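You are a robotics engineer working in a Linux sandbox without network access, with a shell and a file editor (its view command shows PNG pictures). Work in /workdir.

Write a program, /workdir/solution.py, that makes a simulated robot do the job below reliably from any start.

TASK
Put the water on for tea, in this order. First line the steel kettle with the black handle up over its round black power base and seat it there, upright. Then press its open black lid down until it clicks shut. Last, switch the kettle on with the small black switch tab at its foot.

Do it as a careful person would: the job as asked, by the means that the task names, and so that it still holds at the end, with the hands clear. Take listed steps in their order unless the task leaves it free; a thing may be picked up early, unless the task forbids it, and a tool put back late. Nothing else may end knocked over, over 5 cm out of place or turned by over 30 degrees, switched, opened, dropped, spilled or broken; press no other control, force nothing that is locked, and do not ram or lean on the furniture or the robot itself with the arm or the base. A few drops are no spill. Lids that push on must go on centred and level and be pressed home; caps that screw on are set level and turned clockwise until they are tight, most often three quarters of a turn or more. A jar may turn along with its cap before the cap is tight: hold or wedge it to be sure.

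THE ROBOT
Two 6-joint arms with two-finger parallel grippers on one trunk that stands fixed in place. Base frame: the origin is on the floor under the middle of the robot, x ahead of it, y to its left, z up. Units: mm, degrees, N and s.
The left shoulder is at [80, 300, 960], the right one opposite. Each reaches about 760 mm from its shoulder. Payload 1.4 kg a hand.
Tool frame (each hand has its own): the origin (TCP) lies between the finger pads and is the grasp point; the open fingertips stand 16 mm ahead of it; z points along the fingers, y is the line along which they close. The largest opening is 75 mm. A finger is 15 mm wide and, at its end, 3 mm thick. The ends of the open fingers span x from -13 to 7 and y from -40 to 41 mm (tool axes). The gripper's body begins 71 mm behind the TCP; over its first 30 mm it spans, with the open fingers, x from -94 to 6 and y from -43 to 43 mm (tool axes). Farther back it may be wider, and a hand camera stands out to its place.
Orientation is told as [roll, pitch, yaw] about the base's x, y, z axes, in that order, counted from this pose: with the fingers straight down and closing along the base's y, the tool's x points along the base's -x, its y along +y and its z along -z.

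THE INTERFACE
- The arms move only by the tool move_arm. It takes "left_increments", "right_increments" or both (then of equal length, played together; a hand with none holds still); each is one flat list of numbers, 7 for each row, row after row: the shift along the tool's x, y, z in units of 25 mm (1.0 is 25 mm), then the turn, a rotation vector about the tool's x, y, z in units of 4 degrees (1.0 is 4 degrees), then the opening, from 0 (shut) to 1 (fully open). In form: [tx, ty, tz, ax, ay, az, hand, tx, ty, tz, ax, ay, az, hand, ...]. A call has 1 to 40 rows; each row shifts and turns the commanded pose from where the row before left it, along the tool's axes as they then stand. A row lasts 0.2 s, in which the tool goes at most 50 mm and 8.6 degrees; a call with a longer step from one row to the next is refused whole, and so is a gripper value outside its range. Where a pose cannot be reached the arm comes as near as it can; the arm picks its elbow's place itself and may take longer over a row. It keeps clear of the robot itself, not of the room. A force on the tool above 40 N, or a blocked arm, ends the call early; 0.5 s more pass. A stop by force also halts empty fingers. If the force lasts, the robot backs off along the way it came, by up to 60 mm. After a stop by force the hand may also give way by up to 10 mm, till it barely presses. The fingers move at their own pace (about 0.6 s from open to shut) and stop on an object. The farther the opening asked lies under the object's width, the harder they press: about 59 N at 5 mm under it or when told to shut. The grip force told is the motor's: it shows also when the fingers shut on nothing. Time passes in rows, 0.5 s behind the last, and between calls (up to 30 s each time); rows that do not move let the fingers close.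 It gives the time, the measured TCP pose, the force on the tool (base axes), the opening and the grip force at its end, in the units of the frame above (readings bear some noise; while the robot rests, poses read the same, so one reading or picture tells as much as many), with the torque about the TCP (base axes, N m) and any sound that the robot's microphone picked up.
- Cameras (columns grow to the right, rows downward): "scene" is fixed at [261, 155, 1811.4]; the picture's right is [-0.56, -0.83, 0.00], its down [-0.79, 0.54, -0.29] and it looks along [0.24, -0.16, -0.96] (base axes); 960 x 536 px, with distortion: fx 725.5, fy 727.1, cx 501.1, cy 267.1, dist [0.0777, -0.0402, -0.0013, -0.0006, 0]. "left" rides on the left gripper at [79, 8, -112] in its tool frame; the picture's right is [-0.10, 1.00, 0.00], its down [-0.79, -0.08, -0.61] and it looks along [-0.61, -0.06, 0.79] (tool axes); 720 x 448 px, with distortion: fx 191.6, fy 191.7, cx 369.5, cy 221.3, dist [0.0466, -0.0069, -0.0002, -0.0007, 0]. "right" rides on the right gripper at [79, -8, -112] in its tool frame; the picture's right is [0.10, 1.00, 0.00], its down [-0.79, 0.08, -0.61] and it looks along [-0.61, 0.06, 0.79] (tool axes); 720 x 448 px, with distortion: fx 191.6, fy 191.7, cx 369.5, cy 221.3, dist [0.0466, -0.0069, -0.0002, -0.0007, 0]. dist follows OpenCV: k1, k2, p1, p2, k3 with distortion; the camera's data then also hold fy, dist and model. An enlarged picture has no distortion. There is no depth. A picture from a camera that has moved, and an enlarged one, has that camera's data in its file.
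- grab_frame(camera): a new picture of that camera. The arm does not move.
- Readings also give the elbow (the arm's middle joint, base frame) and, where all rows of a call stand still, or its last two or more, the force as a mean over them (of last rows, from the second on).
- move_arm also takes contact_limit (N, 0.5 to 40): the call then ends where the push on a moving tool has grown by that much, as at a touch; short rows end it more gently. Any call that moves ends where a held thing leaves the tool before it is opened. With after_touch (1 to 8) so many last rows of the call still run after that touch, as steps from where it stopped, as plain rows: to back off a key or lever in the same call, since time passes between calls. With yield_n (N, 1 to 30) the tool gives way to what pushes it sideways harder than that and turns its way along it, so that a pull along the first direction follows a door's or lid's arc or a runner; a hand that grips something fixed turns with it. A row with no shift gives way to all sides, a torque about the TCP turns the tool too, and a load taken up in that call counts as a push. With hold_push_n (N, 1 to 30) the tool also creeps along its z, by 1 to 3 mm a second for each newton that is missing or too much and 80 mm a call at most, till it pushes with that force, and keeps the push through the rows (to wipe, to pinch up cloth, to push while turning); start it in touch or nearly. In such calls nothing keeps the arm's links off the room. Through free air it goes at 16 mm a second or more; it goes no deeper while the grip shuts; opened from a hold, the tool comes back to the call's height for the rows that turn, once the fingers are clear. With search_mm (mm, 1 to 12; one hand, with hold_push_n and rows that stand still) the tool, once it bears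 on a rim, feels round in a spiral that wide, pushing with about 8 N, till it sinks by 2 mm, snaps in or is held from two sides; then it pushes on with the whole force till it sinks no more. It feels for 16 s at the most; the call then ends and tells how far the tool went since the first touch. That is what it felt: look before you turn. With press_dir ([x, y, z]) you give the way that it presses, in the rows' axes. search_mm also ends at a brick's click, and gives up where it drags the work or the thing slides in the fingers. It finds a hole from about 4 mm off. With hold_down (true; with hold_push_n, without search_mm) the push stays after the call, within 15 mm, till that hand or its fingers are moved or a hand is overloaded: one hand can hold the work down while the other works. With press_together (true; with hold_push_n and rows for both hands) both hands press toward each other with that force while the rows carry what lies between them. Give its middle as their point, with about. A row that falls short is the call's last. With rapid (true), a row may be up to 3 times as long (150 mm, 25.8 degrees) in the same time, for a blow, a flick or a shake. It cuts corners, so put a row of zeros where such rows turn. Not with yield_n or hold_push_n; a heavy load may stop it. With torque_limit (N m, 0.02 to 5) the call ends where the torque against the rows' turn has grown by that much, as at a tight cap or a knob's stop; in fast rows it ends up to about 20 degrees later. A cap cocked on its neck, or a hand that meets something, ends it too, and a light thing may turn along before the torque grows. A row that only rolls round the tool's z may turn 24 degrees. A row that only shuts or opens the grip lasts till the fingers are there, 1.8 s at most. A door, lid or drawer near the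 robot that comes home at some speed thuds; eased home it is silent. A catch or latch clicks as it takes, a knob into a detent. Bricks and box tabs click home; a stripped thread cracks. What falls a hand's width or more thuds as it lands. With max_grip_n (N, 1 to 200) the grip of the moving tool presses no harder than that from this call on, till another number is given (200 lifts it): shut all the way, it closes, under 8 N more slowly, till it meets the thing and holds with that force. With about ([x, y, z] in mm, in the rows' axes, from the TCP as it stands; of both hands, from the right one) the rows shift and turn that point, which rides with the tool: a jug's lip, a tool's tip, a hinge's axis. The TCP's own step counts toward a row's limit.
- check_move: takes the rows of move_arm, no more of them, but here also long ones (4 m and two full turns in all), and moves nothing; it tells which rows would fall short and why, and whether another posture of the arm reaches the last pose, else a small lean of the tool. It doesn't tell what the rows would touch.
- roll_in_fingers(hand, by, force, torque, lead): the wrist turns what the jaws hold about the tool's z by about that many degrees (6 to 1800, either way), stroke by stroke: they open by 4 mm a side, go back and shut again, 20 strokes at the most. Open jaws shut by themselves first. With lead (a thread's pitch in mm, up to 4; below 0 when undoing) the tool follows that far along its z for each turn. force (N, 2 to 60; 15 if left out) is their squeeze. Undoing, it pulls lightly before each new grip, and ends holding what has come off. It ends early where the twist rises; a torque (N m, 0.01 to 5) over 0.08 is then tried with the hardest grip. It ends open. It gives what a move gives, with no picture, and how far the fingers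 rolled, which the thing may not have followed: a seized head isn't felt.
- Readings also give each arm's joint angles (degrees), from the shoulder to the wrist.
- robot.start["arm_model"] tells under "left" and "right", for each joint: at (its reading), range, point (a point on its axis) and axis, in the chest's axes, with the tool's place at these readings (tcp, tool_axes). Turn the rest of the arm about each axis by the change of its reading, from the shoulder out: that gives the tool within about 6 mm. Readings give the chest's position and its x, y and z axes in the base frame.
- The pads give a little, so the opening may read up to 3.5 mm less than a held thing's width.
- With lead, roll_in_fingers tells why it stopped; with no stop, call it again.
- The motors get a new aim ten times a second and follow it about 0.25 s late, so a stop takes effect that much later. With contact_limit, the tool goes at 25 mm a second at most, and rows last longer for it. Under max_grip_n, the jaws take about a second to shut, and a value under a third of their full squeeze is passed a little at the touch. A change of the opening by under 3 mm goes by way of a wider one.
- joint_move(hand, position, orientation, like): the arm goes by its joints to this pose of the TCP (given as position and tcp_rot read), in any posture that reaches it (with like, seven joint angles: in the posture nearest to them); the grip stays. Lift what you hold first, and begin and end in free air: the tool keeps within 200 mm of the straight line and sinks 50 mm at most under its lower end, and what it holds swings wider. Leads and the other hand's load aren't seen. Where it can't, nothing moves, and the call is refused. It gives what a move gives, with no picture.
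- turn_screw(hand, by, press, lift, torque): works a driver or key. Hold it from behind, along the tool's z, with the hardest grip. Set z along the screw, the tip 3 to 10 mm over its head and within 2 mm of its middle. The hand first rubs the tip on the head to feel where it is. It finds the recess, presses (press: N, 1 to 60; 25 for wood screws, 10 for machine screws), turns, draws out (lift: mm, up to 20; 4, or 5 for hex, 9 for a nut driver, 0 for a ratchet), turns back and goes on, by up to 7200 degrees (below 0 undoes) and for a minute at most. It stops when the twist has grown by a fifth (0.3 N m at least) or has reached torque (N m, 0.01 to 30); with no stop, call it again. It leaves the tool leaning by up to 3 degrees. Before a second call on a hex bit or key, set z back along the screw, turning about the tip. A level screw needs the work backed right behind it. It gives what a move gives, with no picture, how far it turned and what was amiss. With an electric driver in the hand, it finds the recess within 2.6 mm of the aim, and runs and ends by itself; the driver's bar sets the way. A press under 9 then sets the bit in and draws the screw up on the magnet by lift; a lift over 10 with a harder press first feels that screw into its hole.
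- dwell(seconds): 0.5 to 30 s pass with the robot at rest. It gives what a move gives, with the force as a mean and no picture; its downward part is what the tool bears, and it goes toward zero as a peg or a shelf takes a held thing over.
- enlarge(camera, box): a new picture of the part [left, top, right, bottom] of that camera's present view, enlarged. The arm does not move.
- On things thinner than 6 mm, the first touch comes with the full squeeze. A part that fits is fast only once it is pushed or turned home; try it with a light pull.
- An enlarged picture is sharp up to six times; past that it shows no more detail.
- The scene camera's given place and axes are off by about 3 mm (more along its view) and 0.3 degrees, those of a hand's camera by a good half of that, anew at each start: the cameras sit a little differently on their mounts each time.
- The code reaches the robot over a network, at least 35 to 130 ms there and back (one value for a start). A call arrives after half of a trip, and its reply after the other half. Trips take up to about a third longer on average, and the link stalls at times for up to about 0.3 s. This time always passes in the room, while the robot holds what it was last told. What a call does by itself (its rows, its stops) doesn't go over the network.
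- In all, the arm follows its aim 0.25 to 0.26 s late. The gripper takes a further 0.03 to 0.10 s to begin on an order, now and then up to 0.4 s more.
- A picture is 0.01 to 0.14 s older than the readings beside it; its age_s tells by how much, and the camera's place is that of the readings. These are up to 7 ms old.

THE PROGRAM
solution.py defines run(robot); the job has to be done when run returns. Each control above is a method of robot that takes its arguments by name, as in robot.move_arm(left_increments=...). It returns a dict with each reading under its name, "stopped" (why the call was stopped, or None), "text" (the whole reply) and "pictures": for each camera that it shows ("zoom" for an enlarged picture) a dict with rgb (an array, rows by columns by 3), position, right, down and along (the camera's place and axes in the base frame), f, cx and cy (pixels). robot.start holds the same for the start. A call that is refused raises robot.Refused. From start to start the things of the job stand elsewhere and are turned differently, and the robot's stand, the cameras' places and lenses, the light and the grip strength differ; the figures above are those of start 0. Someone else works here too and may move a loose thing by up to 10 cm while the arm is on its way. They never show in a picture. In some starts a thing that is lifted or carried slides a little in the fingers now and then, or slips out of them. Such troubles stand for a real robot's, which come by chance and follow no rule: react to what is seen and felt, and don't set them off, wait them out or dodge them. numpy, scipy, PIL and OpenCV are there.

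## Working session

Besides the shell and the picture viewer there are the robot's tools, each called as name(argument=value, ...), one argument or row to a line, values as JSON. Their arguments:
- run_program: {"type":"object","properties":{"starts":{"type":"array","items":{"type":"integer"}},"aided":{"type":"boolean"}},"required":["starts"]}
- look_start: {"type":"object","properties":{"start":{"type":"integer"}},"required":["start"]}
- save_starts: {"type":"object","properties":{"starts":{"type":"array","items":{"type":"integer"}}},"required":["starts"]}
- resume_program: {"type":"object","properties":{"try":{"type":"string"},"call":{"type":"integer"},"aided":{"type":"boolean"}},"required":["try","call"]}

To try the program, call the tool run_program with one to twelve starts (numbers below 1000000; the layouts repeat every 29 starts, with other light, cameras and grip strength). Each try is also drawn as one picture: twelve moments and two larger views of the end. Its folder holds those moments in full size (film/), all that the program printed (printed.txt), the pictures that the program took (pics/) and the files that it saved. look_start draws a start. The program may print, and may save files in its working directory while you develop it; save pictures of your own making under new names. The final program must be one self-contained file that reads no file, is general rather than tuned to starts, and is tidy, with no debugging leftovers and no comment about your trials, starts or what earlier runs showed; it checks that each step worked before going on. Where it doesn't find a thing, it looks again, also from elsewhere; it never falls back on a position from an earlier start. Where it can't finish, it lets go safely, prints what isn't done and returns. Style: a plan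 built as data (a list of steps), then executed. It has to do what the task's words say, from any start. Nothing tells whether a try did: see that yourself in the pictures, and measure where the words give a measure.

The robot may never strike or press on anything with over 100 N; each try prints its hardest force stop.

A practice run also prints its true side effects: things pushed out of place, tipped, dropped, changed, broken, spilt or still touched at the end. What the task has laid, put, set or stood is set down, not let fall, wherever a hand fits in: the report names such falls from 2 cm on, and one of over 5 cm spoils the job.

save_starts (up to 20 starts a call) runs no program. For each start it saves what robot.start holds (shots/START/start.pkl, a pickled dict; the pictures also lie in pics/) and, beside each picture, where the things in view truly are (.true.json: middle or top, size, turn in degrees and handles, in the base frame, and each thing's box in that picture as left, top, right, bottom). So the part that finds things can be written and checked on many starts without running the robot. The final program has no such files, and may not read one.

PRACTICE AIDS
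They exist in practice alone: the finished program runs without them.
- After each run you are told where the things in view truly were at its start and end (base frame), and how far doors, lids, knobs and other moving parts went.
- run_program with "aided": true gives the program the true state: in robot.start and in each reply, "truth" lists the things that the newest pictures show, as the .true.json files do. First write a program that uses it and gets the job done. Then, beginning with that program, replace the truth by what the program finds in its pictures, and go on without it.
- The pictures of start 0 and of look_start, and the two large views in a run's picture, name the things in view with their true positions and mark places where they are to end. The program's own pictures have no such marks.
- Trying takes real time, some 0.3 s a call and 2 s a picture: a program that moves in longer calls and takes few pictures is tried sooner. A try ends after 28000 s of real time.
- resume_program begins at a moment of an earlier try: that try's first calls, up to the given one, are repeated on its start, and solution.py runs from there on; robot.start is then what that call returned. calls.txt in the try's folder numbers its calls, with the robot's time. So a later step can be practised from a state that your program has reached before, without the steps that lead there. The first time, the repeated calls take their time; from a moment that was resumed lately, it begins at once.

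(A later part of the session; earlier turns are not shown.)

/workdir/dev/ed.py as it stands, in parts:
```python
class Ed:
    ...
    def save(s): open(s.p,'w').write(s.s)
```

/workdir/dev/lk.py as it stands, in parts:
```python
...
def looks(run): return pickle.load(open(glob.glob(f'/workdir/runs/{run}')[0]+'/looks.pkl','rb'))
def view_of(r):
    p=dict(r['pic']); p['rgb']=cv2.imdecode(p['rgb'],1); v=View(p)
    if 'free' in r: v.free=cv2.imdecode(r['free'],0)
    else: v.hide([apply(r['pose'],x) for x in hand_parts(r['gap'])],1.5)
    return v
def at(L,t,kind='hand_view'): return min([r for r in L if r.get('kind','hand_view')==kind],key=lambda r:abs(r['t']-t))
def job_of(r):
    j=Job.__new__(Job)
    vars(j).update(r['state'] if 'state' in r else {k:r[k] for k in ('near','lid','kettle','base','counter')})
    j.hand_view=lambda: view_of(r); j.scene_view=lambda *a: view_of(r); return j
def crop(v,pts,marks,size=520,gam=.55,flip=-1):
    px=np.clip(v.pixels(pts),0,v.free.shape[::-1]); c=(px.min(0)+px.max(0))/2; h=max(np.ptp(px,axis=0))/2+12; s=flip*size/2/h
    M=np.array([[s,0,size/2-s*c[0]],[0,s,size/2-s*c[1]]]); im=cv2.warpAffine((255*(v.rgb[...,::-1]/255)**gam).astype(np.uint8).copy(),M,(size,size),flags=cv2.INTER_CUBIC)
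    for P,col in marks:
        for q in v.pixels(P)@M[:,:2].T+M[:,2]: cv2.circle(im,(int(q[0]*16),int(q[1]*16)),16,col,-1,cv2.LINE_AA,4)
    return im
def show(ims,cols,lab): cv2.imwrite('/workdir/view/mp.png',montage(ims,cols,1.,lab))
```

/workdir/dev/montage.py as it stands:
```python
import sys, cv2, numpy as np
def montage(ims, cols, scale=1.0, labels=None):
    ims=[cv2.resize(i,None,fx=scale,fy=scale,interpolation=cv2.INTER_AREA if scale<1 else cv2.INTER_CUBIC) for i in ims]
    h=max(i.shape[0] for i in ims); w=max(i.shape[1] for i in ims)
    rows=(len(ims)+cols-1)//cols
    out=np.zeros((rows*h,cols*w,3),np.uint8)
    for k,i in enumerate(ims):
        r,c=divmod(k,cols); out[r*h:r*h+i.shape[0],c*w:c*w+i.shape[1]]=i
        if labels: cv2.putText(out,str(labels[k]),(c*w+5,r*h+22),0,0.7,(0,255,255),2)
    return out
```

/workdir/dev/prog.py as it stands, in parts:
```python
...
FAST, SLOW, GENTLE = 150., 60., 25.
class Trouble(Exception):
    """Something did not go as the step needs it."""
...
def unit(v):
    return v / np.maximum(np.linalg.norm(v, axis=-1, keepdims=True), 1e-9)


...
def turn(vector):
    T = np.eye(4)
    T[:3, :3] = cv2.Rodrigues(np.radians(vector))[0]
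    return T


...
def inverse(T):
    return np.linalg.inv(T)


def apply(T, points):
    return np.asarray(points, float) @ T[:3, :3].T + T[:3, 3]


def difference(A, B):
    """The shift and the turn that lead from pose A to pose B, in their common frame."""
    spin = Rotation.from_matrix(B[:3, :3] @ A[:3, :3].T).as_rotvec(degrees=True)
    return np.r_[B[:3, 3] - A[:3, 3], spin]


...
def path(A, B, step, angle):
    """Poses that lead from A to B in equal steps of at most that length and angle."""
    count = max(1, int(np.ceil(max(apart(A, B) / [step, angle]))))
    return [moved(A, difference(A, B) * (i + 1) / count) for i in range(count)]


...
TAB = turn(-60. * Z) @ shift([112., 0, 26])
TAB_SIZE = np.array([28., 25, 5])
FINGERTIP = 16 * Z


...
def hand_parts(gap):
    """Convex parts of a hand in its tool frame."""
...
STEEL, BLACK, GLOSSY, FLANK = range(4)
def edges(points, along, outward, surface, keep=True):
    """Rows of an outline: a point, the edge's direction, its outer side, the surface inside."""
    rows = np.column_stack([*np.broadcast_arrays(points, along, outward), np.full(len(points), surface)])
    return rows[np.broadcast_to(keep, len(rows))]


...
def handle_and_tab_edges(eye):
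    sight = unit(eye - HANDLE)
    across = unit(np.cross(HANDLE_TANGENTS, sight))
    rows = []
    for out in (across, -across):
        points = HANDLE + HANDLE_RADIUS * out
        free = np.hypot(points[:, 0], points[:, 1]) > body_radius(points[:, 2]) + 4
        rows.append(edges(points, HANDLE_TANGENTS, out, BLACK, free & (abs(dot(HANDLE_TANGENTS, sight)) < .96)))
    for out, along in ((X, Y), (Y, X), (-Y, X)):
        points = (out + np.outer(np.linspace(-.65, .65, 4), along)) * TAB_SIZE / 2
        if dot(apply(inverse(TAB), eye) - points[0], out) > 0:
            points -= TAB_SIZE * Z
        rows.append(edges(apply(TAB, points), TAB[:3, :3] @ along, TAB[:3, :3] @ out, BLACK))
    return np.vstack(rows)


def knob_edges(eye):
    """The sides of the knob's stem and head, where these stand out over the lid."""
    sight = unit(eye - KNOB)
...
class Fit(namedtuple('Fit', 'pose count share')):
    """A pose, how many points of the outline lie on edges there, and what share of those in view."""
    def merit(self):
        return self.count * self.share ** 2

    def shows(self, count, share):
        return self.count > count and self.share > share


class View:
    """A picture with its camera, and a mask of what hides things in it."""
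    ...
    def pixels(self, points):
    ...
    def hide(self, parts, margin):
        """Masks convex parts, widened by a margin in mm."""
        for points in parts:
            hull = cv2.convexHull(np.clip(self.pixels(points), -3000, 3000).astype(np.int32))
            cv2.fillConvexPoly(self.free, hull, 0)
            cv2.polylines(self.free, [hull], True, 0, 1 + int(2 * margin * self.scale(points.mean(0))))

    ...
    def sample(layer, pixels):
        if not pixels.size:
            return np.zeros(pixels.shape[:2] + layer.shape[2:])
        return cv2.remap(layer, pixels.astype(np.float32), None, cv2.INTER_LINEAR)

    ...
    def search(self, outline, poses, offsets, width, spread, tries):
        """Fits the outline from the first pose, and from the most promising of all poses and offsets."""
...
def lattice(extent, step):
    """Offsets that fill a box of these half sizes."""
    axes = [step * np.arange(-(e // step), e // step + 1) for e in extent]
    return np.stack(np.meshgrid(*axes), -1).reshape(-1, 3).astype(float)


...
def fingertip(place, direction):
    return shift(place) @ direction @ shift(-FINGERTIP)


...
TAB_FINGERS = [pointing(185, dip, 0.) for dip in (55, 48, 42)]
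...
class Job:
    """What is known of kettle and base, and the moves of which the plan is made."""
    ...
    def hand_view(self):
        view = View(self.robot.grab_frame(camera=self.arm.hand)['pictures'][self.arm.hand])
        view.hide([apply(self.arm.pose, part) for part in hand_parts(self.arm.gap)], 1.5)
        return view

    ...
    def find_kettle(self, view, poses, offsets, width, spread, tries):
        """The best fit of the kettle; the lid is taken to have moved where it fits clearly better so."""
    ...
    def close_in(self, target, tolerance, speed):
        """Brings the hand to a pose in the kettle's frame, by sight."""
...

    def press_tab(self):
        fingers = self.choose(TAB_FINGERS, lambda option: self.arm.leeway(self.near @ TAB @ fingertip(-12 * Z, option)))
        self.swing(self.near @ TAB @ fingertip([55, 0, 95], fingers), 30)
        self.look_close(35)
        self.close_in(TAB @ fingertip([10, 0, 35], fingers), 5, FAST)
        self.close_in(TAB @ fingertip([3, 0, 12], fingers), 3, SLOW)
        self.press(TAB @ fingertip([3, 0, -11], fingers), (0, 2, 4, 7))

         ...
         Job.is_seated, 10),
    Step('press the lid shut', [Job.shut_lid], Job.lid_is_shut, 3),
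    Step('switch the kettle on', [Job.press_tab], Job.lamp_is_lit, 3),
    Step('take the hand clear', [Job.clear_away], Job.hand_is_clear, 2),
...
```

View /workdir/view/mp.png

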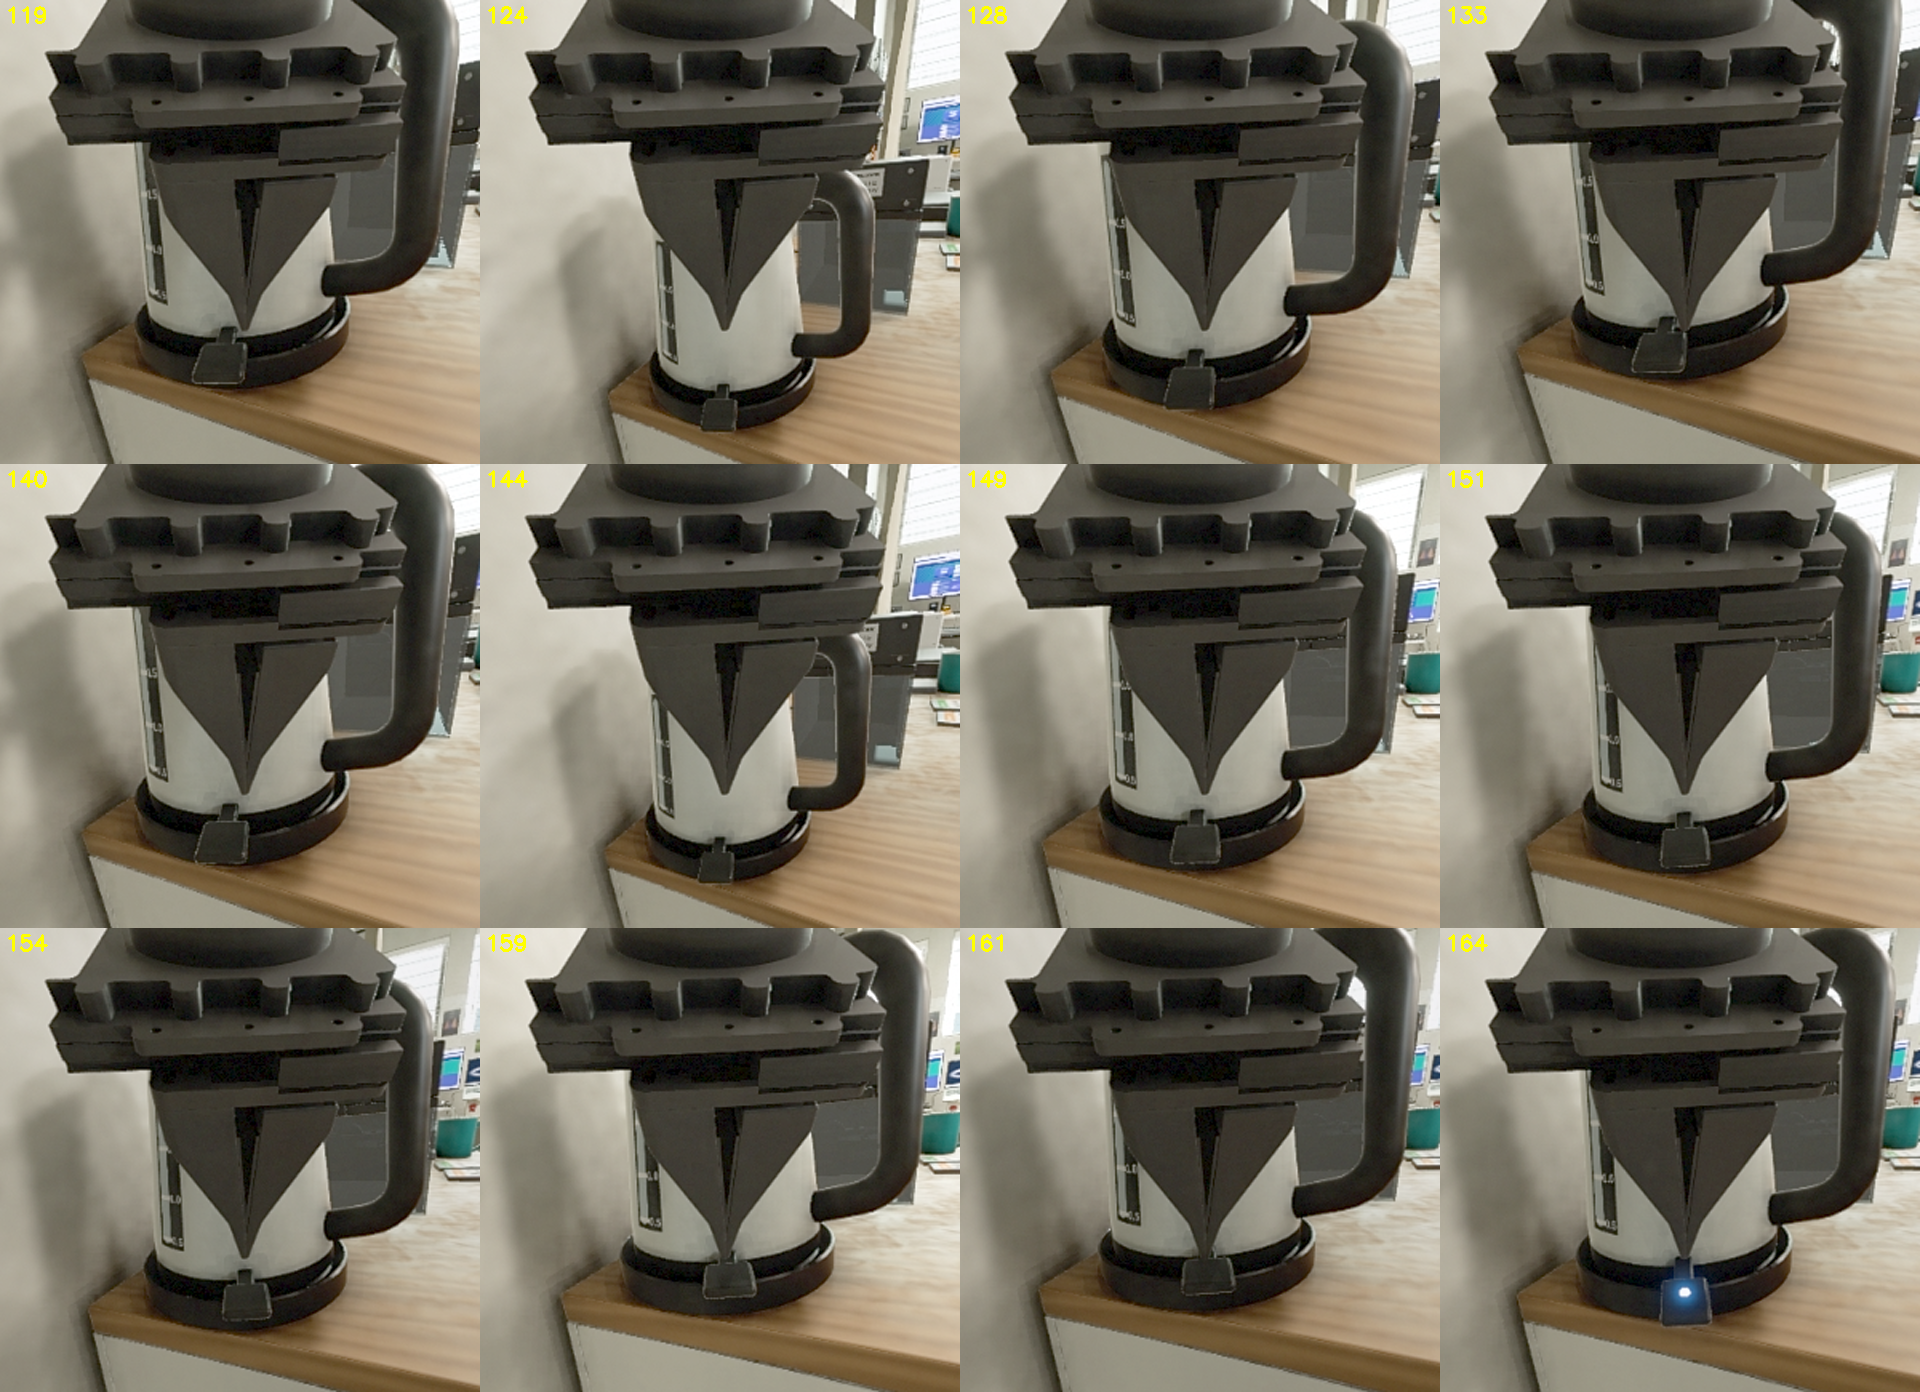

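```bash
cd /workdir && cat runs/061_start24/pics/112_left.json; cat > dev/t49.py <<'E'
from lk import *
import json
L=looks('062_start24'); r=[x for x in L if x['kind']=='hand_view'][-2]
v0=view_of(r); C=np.eye(4); C[:3,:3]=v0.axes; C[:3,3]=v0.eye; M=inverse(C)@r['pose']
def load(n):
    p=json.load(open(f'/workdir/runs/061_start24/pics/{n}_left.json')); p['rgb']=cv2.imread(f'/workdir/runs/061_start24/pics/{n}_left.png')[...,::-1]
    v=View(p); C=np.eye(4); C[:3,:3]=v.axes; C[:3,3]=v.eye; pose=C@M
    v.hide([apply(pose,x) for x in hand_parts(0.)],1.5); return v,pose
out=partial(kettle_outline,lid=0.)
ims=[];lab=[]
for n,pl in ((106,[55,0,95]),(110,[10,0,35]),(112,[3,0,12]),(133,[3,0,12])):
    v,pose=load(n); near=pose@inverse(TAB@fingertip(pl,TAB_FINGERS[0])); fs=[]
    for yaw in (0,-9,-6,-3,3,6,9):
        p=near@turn(yaw*Z)
        f=v.search(out,[p],lattice([10]*3,5),4,np.repeat([20,1 if n!=106 else 4],3),4); fs.append(f)
        print(n,yaw,f.count,round(f.share,2),round(f.merit(),1),difference(near,f.pose),'tip in tab',apply(inverse(f.pose@TAB)@pose,FINGERTIP))
    for f in (fs[0],max(fs,key=Fit.merit)):
        rows=out(apply(inverse(f.pose),v.eye)); p=apply(f.pose,rows[:,:3]); p=p[v.sample(v.free,v.pixels(p)[None])[0]>0]
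        ims.append(crop(v,p,[(p,(0,0,255))],size=480)); lab.append(f'{n} {f.count}')
show(ims,4,lab)
E
cd dev && python3 t49.py
```

```text
{"position": [528.6, 263.4, 889.1], "right": [0.3014, 0.9529, 0.0342], "down": [0.3109, -0.1321, 0.9412], "along": [0.9014, -0.2731, -0.3361], "f": 191.6, "cx": 369.5, "cy": 221.3, "fy": 191.7, "dist": [0.0466, -0.0069, -0.0002, -0.0007, 0], "model": "radial", "age_s": 0.027}106 0 94 0.9 76.8 [-7.2 16.  -1.1  2.2  3.6  6.4] tip in tab [50.  -8.  84.1]
106 -9 86 0.91 72.0 [-9.7 17.8  5.9  0.1  1.2  1.2] tip in tab [41.4  9.2 85. ]
106 -6 92 0.89 73.4 [-1.1 10.7 -0.  -0.6  0.4  3.9] tip in tab [49.7 -0.7 94.6]
106 -3 92 0.88 72.0 [-2.5 11.7 -0.5 -0.2  1.1  4.5] tip in tab [49.7 -2.5 92.6]
106 3 96 0.91 80.2 [-7.6 17.2 -0.9  2.7  3.7  7.1] tip in tab [49.6 -9.9 83.2]
106 6 93 0.9 75.8 [-8.3 17.6 -0.8  2.8  3.9  7.1] tip in tab [49.3 -9.7 82.3]
106 9 94 0.9 76.8 [-8.  17.6 -1.   2.9  3.9  7.3] tip in tab [ 49.5 -10.4  82.5]
110 0 74 0.88 57.4 [-0.4  3.  -3.7 -0.3  0.1 -0.2] tip in tab [ 8.9  3.6 38.6]
110 -9 69 0.97 65.2 [-2.1  2.6 -0.4 -2.  -0.5 -6.4] tip in tab [ 5.1 16.9 37.1]
110 -6 73 0.97 69.2 [-2.2  3.6 -0.4 -1.4 -0.3 -5.8] tip in tab [ 5.2 15.9 36.6]
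110 -3 71 0.86 52.0 [-1.   2.6 -3.3 -0.6  0.4 -2.3] tip in tab [ 8.5  7.7 37.7]
110 3 71 0.86 52.0 [ 0.3  3.7 -4.2  0.3 -0.   2.4] tip in tab [ 9.3 -1.6 39.2]
110 6 60 0.71 29.9 [ 2.5  0.5 -8.2  0.7  0.2  6.1] tip in tab [ 12.3 -12.2  42.5]
110 9 56 0.66 24.3 [ 2.7  0.3 -9.1  0.8 -0.2  8.2] tip in tab [ 11.5 -17.3  44. ]
112 0 61 0.85 43.8 [ 0.8  3.   0.1 -0.3 -0.3  0.2] tip in tab [ 2.5  2.8 12.6]
112 -9 56 0.97 52.2 [-1.7  4.   3.6 -1.3 -0.7 -8.6] tip in tab [-2.3 20.5 10. ]
112 -6 63 0.97 59.2 [-0.3  3.6  2.6 -1.3 -0.9 -5.4] tip in tab [-0.  14.5 11.6]
112 -3 61 0.86 45.0 [ 0.4  3.2  0.9 -0.8 -0.4 -2.5] tip in tab [ 1.7  8.5 12.1]
112 3 62 0.87 47.3 [ 0.3  4.2  0.1  0.3 -0.3  2.7] tip in tab [ 1.9 -1.4 12.5]
112 6 53 0.76 30.4 [ 0.   3.9 -0.7  0.7 -0.1  5.6] tip in tab [ 1.7 -7.8 12.7]
112 9 53 0.74 28.7 [-0.5  3.2 -1.2  1.   0.   8.5] tip in tab [  0.8 -14.5  12.9]
133 0 60 0.82 40.5 [ 0.8  2.7  1.4 -0.2 -0.4  0.4] tip in tab [ 2.5  2.1 11.4]
133 -9 51 0.86 38.1 [-1.4  4.6  5.2 -0.9 -1.  -8.6] tip in tab [-2.5 20.7  8.7]
133 -6 68 0.99 66.0 [ 0.1  3.3  3.8 -1.3 -1.  -4.9] tip in tab [ 0.4 13.2 10.6]
133 -3 60 0.85 42.8 [ 0.6  2.7  2.1 -0.7 -0.4 -2. ] tip in tab [ 2.1  7.1 11. ]
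133 3 59 0.84 41.9 [ 0.6  3.7  1.5  0.3 -0.5  2.6] tip in tab [ 2.1 -1.8 11.4]
133 6 56 0.8 35.8 [-0.2  4.4  1.3  1.  -0.4  5.5] tip in tab [ 1.  -7.3 11.1]
133 9 57 0.8 36.7 [-0.2  3.7  0.8  1.2 -0.4  8.1] tip in tab [  0.7 -13.3  11.5]
```

View /workdir/view/mp.png

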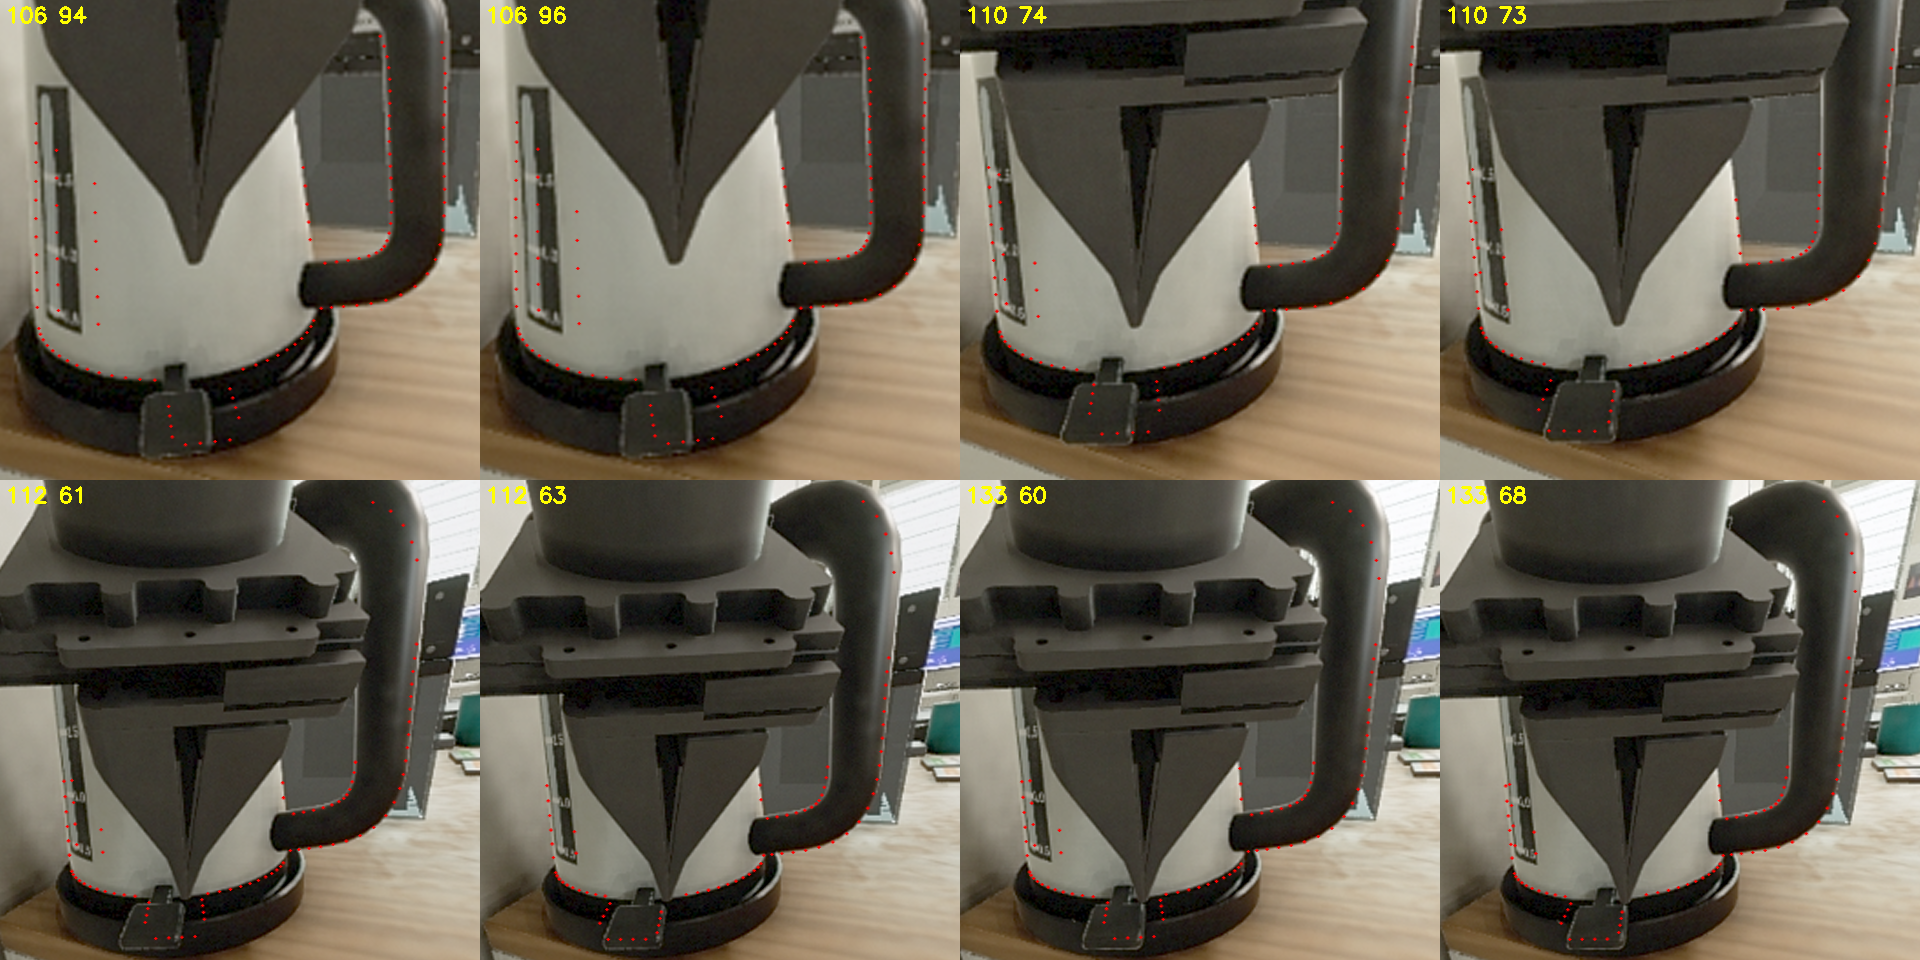

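```bash
cd /workdir && cat > dev/t50.py <<'E'
from lk import *
out=partial(kettle_outline,lid=0.)
ims=[];lab=[];keep=[]
for d in sorted(glob.glob('/workdir/runs/05[29]_start*')+glob.glob('/workdir/runs/062_start*')):
    L=pickle.load(open(d+'/looks.pkl','rb')); H=[r for r in L if r['kind']=='hand_view']
    # views during the tab approach
    for i,r in enumerate(H[:-1]):
        if r['state']['lid']!=0: continue
        tip=apply(inverse(H[i+1]['state']['near']@TAB)@r['pose'],FINGERTIP)
        if np.linalg.norm(tip)<135 and tip[2]<115: keep.append((d[-12:],r,H[i+1]['state']['near'],tip))
pickle.dump(keep,open('/workdir/dev/tabviews.pkl','wb')); print(len(keep))
xs=np.arange(-45,22,.25); ys=np.arange(-22,22,.25)
G=np.stack(np.meshgrid(xs,ys,[0.],indexing='ij'),-1)[:,:,0]
for name,r,near,tip in [k for k in keep if 25<k[3][2]<50][::2][:16]:
    v=view_of(r); im=v.sample(v.rgb,v.pixels(apply(near@TAB,G)))[...,::-1]; im=(255*(im/255)**.55).astype(np.uint8).copy()
    for x in (-34,-14,14): cv2.line(im,(0,(x+45)*4),(20,(x+45)*4),(0,0,255),1)
    for y in (-12.5,-5,5,12.5): cv2.line(im,(int((y+22)*4),0),(int((y+22)*4),20),(0,0,255),1)
    ims.append(cv2.resize(im,None,fx=1.35,fy=1.35)); lab.append(name[-6:])
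show(ims,8,lab)
E
cd dev && python3 t50.py
```

```text
104
```

View /workdir/view/mp.png

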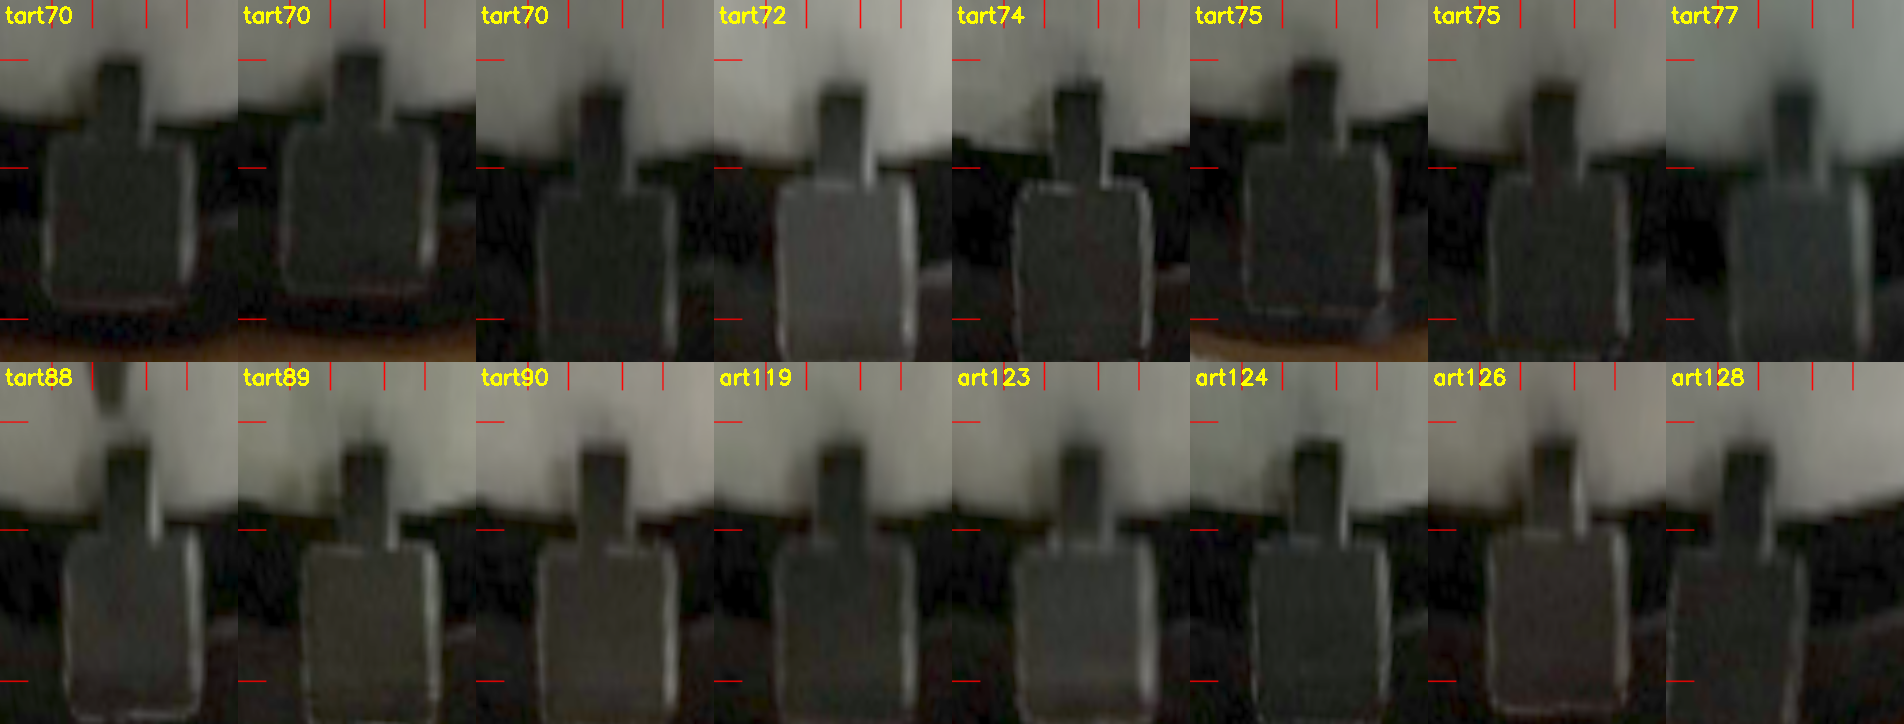

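```bash
cd /workdir && python3 - <<'E'
import sys; sys.path.insert(0,'dev'); from ed import Ed
e=Ed()
e.rep("""TAB_SIZE = np.array([28., 25, 5])
""","""TAB_SIZE = np.array([28., 25, 5])
STEM_ROOT, STEM_WIDTH = np.array([-33., 0, -2]), 9.
""")
e.rep("""        rows.append(edges(apply(TAB, points), TAB[:3, :3] @ along, TAB[:3, :3] @ out, BLACK))
    return np.vstack(rows)
""","""        rows.append(edges(apply(TAB, points), TAB[:3, :3] @ along, TAB[:3, :3] @ out, BLACK))
    for out in (Y, -Y):
        points = STEM_ROOT + out * STEM_WIDTH / 2 + np.outer([2, 4, 6, 8], X)
        rows.append(edges(apply(TAB, points), TAB[:3, 0], TAB[:3, :3] @ out, BLACK, unit(eye) @ TAB[:3, 0] > .7))
    return np.vstack(rows)
""")
e.rep("""    def press_tab(self):
""","""    def find_tab(self):
        \"\"\"From the tab's side the handle tells nothing of how the kettle is turned, so several turns are tried.\"\"\"
        poses = [self.near @ turn(angle * Z) for angle in range(-12, 13, 3)]
        found = self.find_kettle(self.hand_view(), poses, lattice([5, 5, 5], 5), 4, np.repeat([20, 2], 3), len(poses))
        if not found.shows(24, .7):
            raise Trouble('the hand does not see the switch')
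        self.near = found.pose

    def press_tab(self):
""")
e.rep("""        self.close_in(TAB @ fingertip([10, 0, 35], fingers), 5, FAST)
""","""        self.close_in(TAB @ fingertip([10, 0, 35], fingers), 5, FAST)
        self.find_tab()
""")
e.rep("Job.lamp_is_lit, 3)","Job.lamp_is_lit, 5)")
e.rep("Job.lid_is_shut, 3)","Job.lid_is_shut, 4)")
e.save()
E
cat > dev/t51.py <<'E'
from lk import *
from multiprocessing import Pool
import json
cv2.setNumThreads(1)
keep=pickle.load(open('/workdir/dev/tabviews.pkl','rb'))
def stem_error(v,near):
    ys=np.arange(-25,25.1,.5); G=np.stack(np.meshgrid(np.arange(-29,-24.),ys,[-2.],indexing='ij'),-1)[:,:,0]
    p=v.sample(v.layers[...,1],v.pixels(apply(near@TAB,G))).mean(0)
    s=np.convolve(p,np.r_[np.ones(8),-np.ones(16),np.ones(8)],'valid'); return (ys[15:-16]+.25)[s.argmax()]
def one(k):
    name,r,near,tip=k; v=view_of(r); o=[]
    for yaw in (0,-8,7):
        j=job_of(r); j.near=near@turn(yaw*Z); got=[]
        fk=Job.find_kettle; j.find_kettle=lambda *a:(got.append(fk(j,*a)),got[-1])[1]
        try: j.find_tab()
        except Trouble: pass
        o.append((stem_error(v,j.near),got[-1].share,*apply(inverse(j.near@TAB)@r['pose'],FINGERTIP)))
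    return name,stem_error(v,near),tip,np.array(o)
if __name__=='__main__':
    with Pool(2) as p:
        for name,e0,tip,o in p.imap(one,[k for k in keep if 25<k[3][2]<50]): print(name,'old',e0,'new',o[:,0],'share',(100*o[:,1]).round(),'dx',o[:,2]-tip[0],'dz',o[:,4]-tip[2],flush=True)
E
cd dev && OMP_NUM_THREADS=1 timeout 570 python3 t51.py
```

```text
/052_start70 old 0.25 new [0.2 0.2 0.2] share [79. 76. 76.] dx [0.5 0.3 0.3] dz [2.7 2.5 2.5]
/052_start70 old 2.25 new [-11.8   2.2   2.2] share [78. 90. 90.] dx [1.4 2.9 2.9] dz [-1.5 -2.3 -2.4]
/052_start70 old 0.25 new [-0.2  0.2  0.2] share [81. 80. 80.] dx [0.2 0.4 0.4] dz [1.1 0.7 0.7]
/052_start70 old 16.25 new [0.8 0.8 0.8] share [80. 81. 81.] dx [-2.9 -2.9 -2.9] dz [-8.9 -9.  -9. ]
/052_start70 old 1.75 new [0.2 0.2 0.2] share [81. 81. 89.] dx [-7.9 -7.9 -3.5] dz [-0.2 -0.2 -0.7]
/052_start71 old 1.75 new [0.2 0.2 0.2] share [94. 94. 94.] dx [-0.1 -0.1 -0.1] dz [-0.3 -0.3 -0.3]
/052_start72 old 1.75 new [0.2 0.2 0.2] share [93. 92. 92.] dx [0.  0.1 0.1] dz [-0.3 -0.2 -0.2]
/052_start73 old 1.75 new [0.2 0.8 0.8] share [93. 93. 93.] dx [-0.1 -0.  -0.1] dz [-0.2  0.2 -0.1]
/052_start74 old 1.75 new [0.2 0.2 0.2] share [95. 95. 95.] dx [-0.5 -0.3 -0.3] dz [-0.1  0.   0. ]
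/052_start75 old 1.75 new [1.2 1.2 1.2] share [95. 95. 95.] dx [0.2 0.2 0.2] dz [0.1 0.  0. ]
/052_start75 old 0.75 new [ 0.2 -0.2 -0.2] share [84. 85. 85.] dx [1.3 1.4 1.4] dz [2.7 3.1 3.1]
/052_start75 old 1.75 new [1.8 0.2 1.8] share [85. 80. 85.] dx [-0.3 -7.6 -0.2] dz [-1.9 -1.7 -1.9]
/052_start75 old 1.25 new [0.2 0.8 0.8] share [91. 85. 88.] dx [-0.1 -5.9  3.7] dz [-0.4 -0.2  0.3]
/052_start76 old 1.75 new [0.2 0.2 1.2] share [93. 92. 92.] dx [-0.1  0.2  0.4] dz [-0.4 -0.3  0.2]
/052_start77 old 1.75 new [-0.2  0.2  0.2] share [93. 92. 92.] dx [-0.7 -0.6 -0.6] dz [-0.7 -0.5 -0.5]
/052_start87 old 1.75 new [0.2 0.2 0.2] share [93. 93. 93.] dx [-0.2 -0.3 -0.3] dz [-0.6 -0.6 -0.6]
/052_start88 old 1.25 new [0.2 0.8 0.8] share [92. 91. 91.] dx [ 0.1  0.  -0.2] dz [0.5 0.5 0.2]
/052_start88 old 2.25 new [0.2 0.2 0.2] share [96. 96. 96.] dx [0.3 0.2 0.2] dz [-0.2 -0.2 -0.2]
/052_start89 old 1.75 new [1.2 0.8 0.8] share [92. 93. 93.] dx [0.5 0.4 0.3] dz [0.5 0.3 0.3]
/052_start90 old 2.25 new [0.2 0.2 0.2] share [99. 99. 99.] dx [-0.1 -0.2  0. ] dz [-0.3 -0.3 -0.2]
/052_start90 old 1.75 new [0.8 0.8 1.2] share [100. 100. 100.] dx [-0.1 -0.1 -0. ] dz [-0.3 -0.5  0.1]
059_start118 old 1.25 new [0.8 0.8 0.8] share [93. 93. 93.] dx [-0.4 -0.1 -0.1] dz [-0.2  0.  -0. ]
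059_start119 old 1.75 new [0.2 0.8 0.2] share [100. 100. 100.] dx [-0.7 -0.9 -0.7] dz [-1.6 -1.2 -1.6]
059_start122 old 1.75 new [-6.2  0.2  1.2] share [90. 81. 93.] dx [-0.1 -9.2  0.3] dz [0.5 0.4 0.5]
059_start123 old 1.75 new [0.2 0.8 0.8] share [92. 92. 92.] dx [-0.1  0.2  0.2] dz [-0.8 -0.  -0. ]
059_start123 old 1.75 new [0.2 0.2 0.2] share [93. 94. 94.] dx [-0. -0. -0.] dz [-0.5 -0.6 -0.6]
059_start124 old 1.75 new [1.2 0.8 1.8] share [96. 96. 96.] dx [-0.3 -0.2 -0.2] dz [-1.2 -1.2 -0.9]
059_start125 old 1.75 new [1.2 0.8 0.8] share [94. 93. 93.] dx [0.3 0.2 0.2] dz [-0.1 -0.3 -0.3]
059_start126 old 0.75 new [0.8 0.8 0.8] share [95. 95. 95.] dx [2.7 2.8 3.1] dz [-1.3 -1.2 -1.3]
059_start127 old 1.75 new [0.2 0.2 0.2] share [94. 94. 94.] dx [-0.1 -0.1 -0.1] dz [-0.8 -0.8 -0.8]
059_start128 old -6.75 new [1.2 1.8 0.8] share [96. 96. 96.] dx [-3.1 -3.4 -2.5] dz [-0.3  0.9 -0.8]
059_start129 old 1.75 new [-0.2  0.2  0.2] share [97. 97. 97.] dx [0.  0.1 0.1] dz [-0.3 -0.3 -0.3]
059_start130 old 1.75 new [0.2 1.2 1.2] share [97. 97. 97.] dx [-0.2 -0.1 -0.1] dz [-3.  -2.9 -2.9]
059_start131 old 1.75 new [0.2 0.2 0.2] share [92. 92. 92.] dx [-0.7 -0.8 -0.8] dz [-1.1 -1.3 -1.3]
059_start131 old 1.75 new [0.2 0.2 0.2] share [94. 94. 94.] dx [-0.6 -0.6 -0.6] dz [-0.7 -0.7 -0.7]
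062_start146 old 1.75 new [0.8 0.8 0.8] share [94. 94. 94.] dx [1.  0.5 0.5] dz [ 0.5 -0.  -0. ]
062_start146 old 1.75 new [0.2 0.2 0.2] share [93. 92. 92.] dx [-0.1 -0.  -0. ] dz [-0.7 -0.7 -0.7]
062_start151 old 1.75 new [0.2 0.2 0.8] share [84. 82. 81.] dx [-6.1 -6.1 -6.2] dz [-1.5 -1.5 -1.4]
/062_start24 old -6.25 new [0.8 0.8 0.8] share [96. 96. 96.] dx [-3.9 -3.8 -3.8] dz [1.8 1.8 1.8]
/062_start24 old -6.25 new [1.8 1.2 0.8] share [97. 99. 95.] dx [-3.5 -3.4 -3.1] dz [1.1 1.  0.5]
/062_start24 old -6.25 new [0.8 0.8 0.8] share [98. 98. 98.] dx [-2.9 -3.  -2.9] dz [0.5 0.8 0.4]
/062_start26 old 1.25 new [0.2 0.2 0.2] share [96. 95. 95.] dx [-0.6 -0.3 -0.3] dz [ 0.  -0.2 -0.4]
/062_start26 old 2.25 new [0.2 0.2 0.2] share [96. 95. 95.] dx [0. 0. 0.] dz [-0.3 -0.2 -0.2]
```

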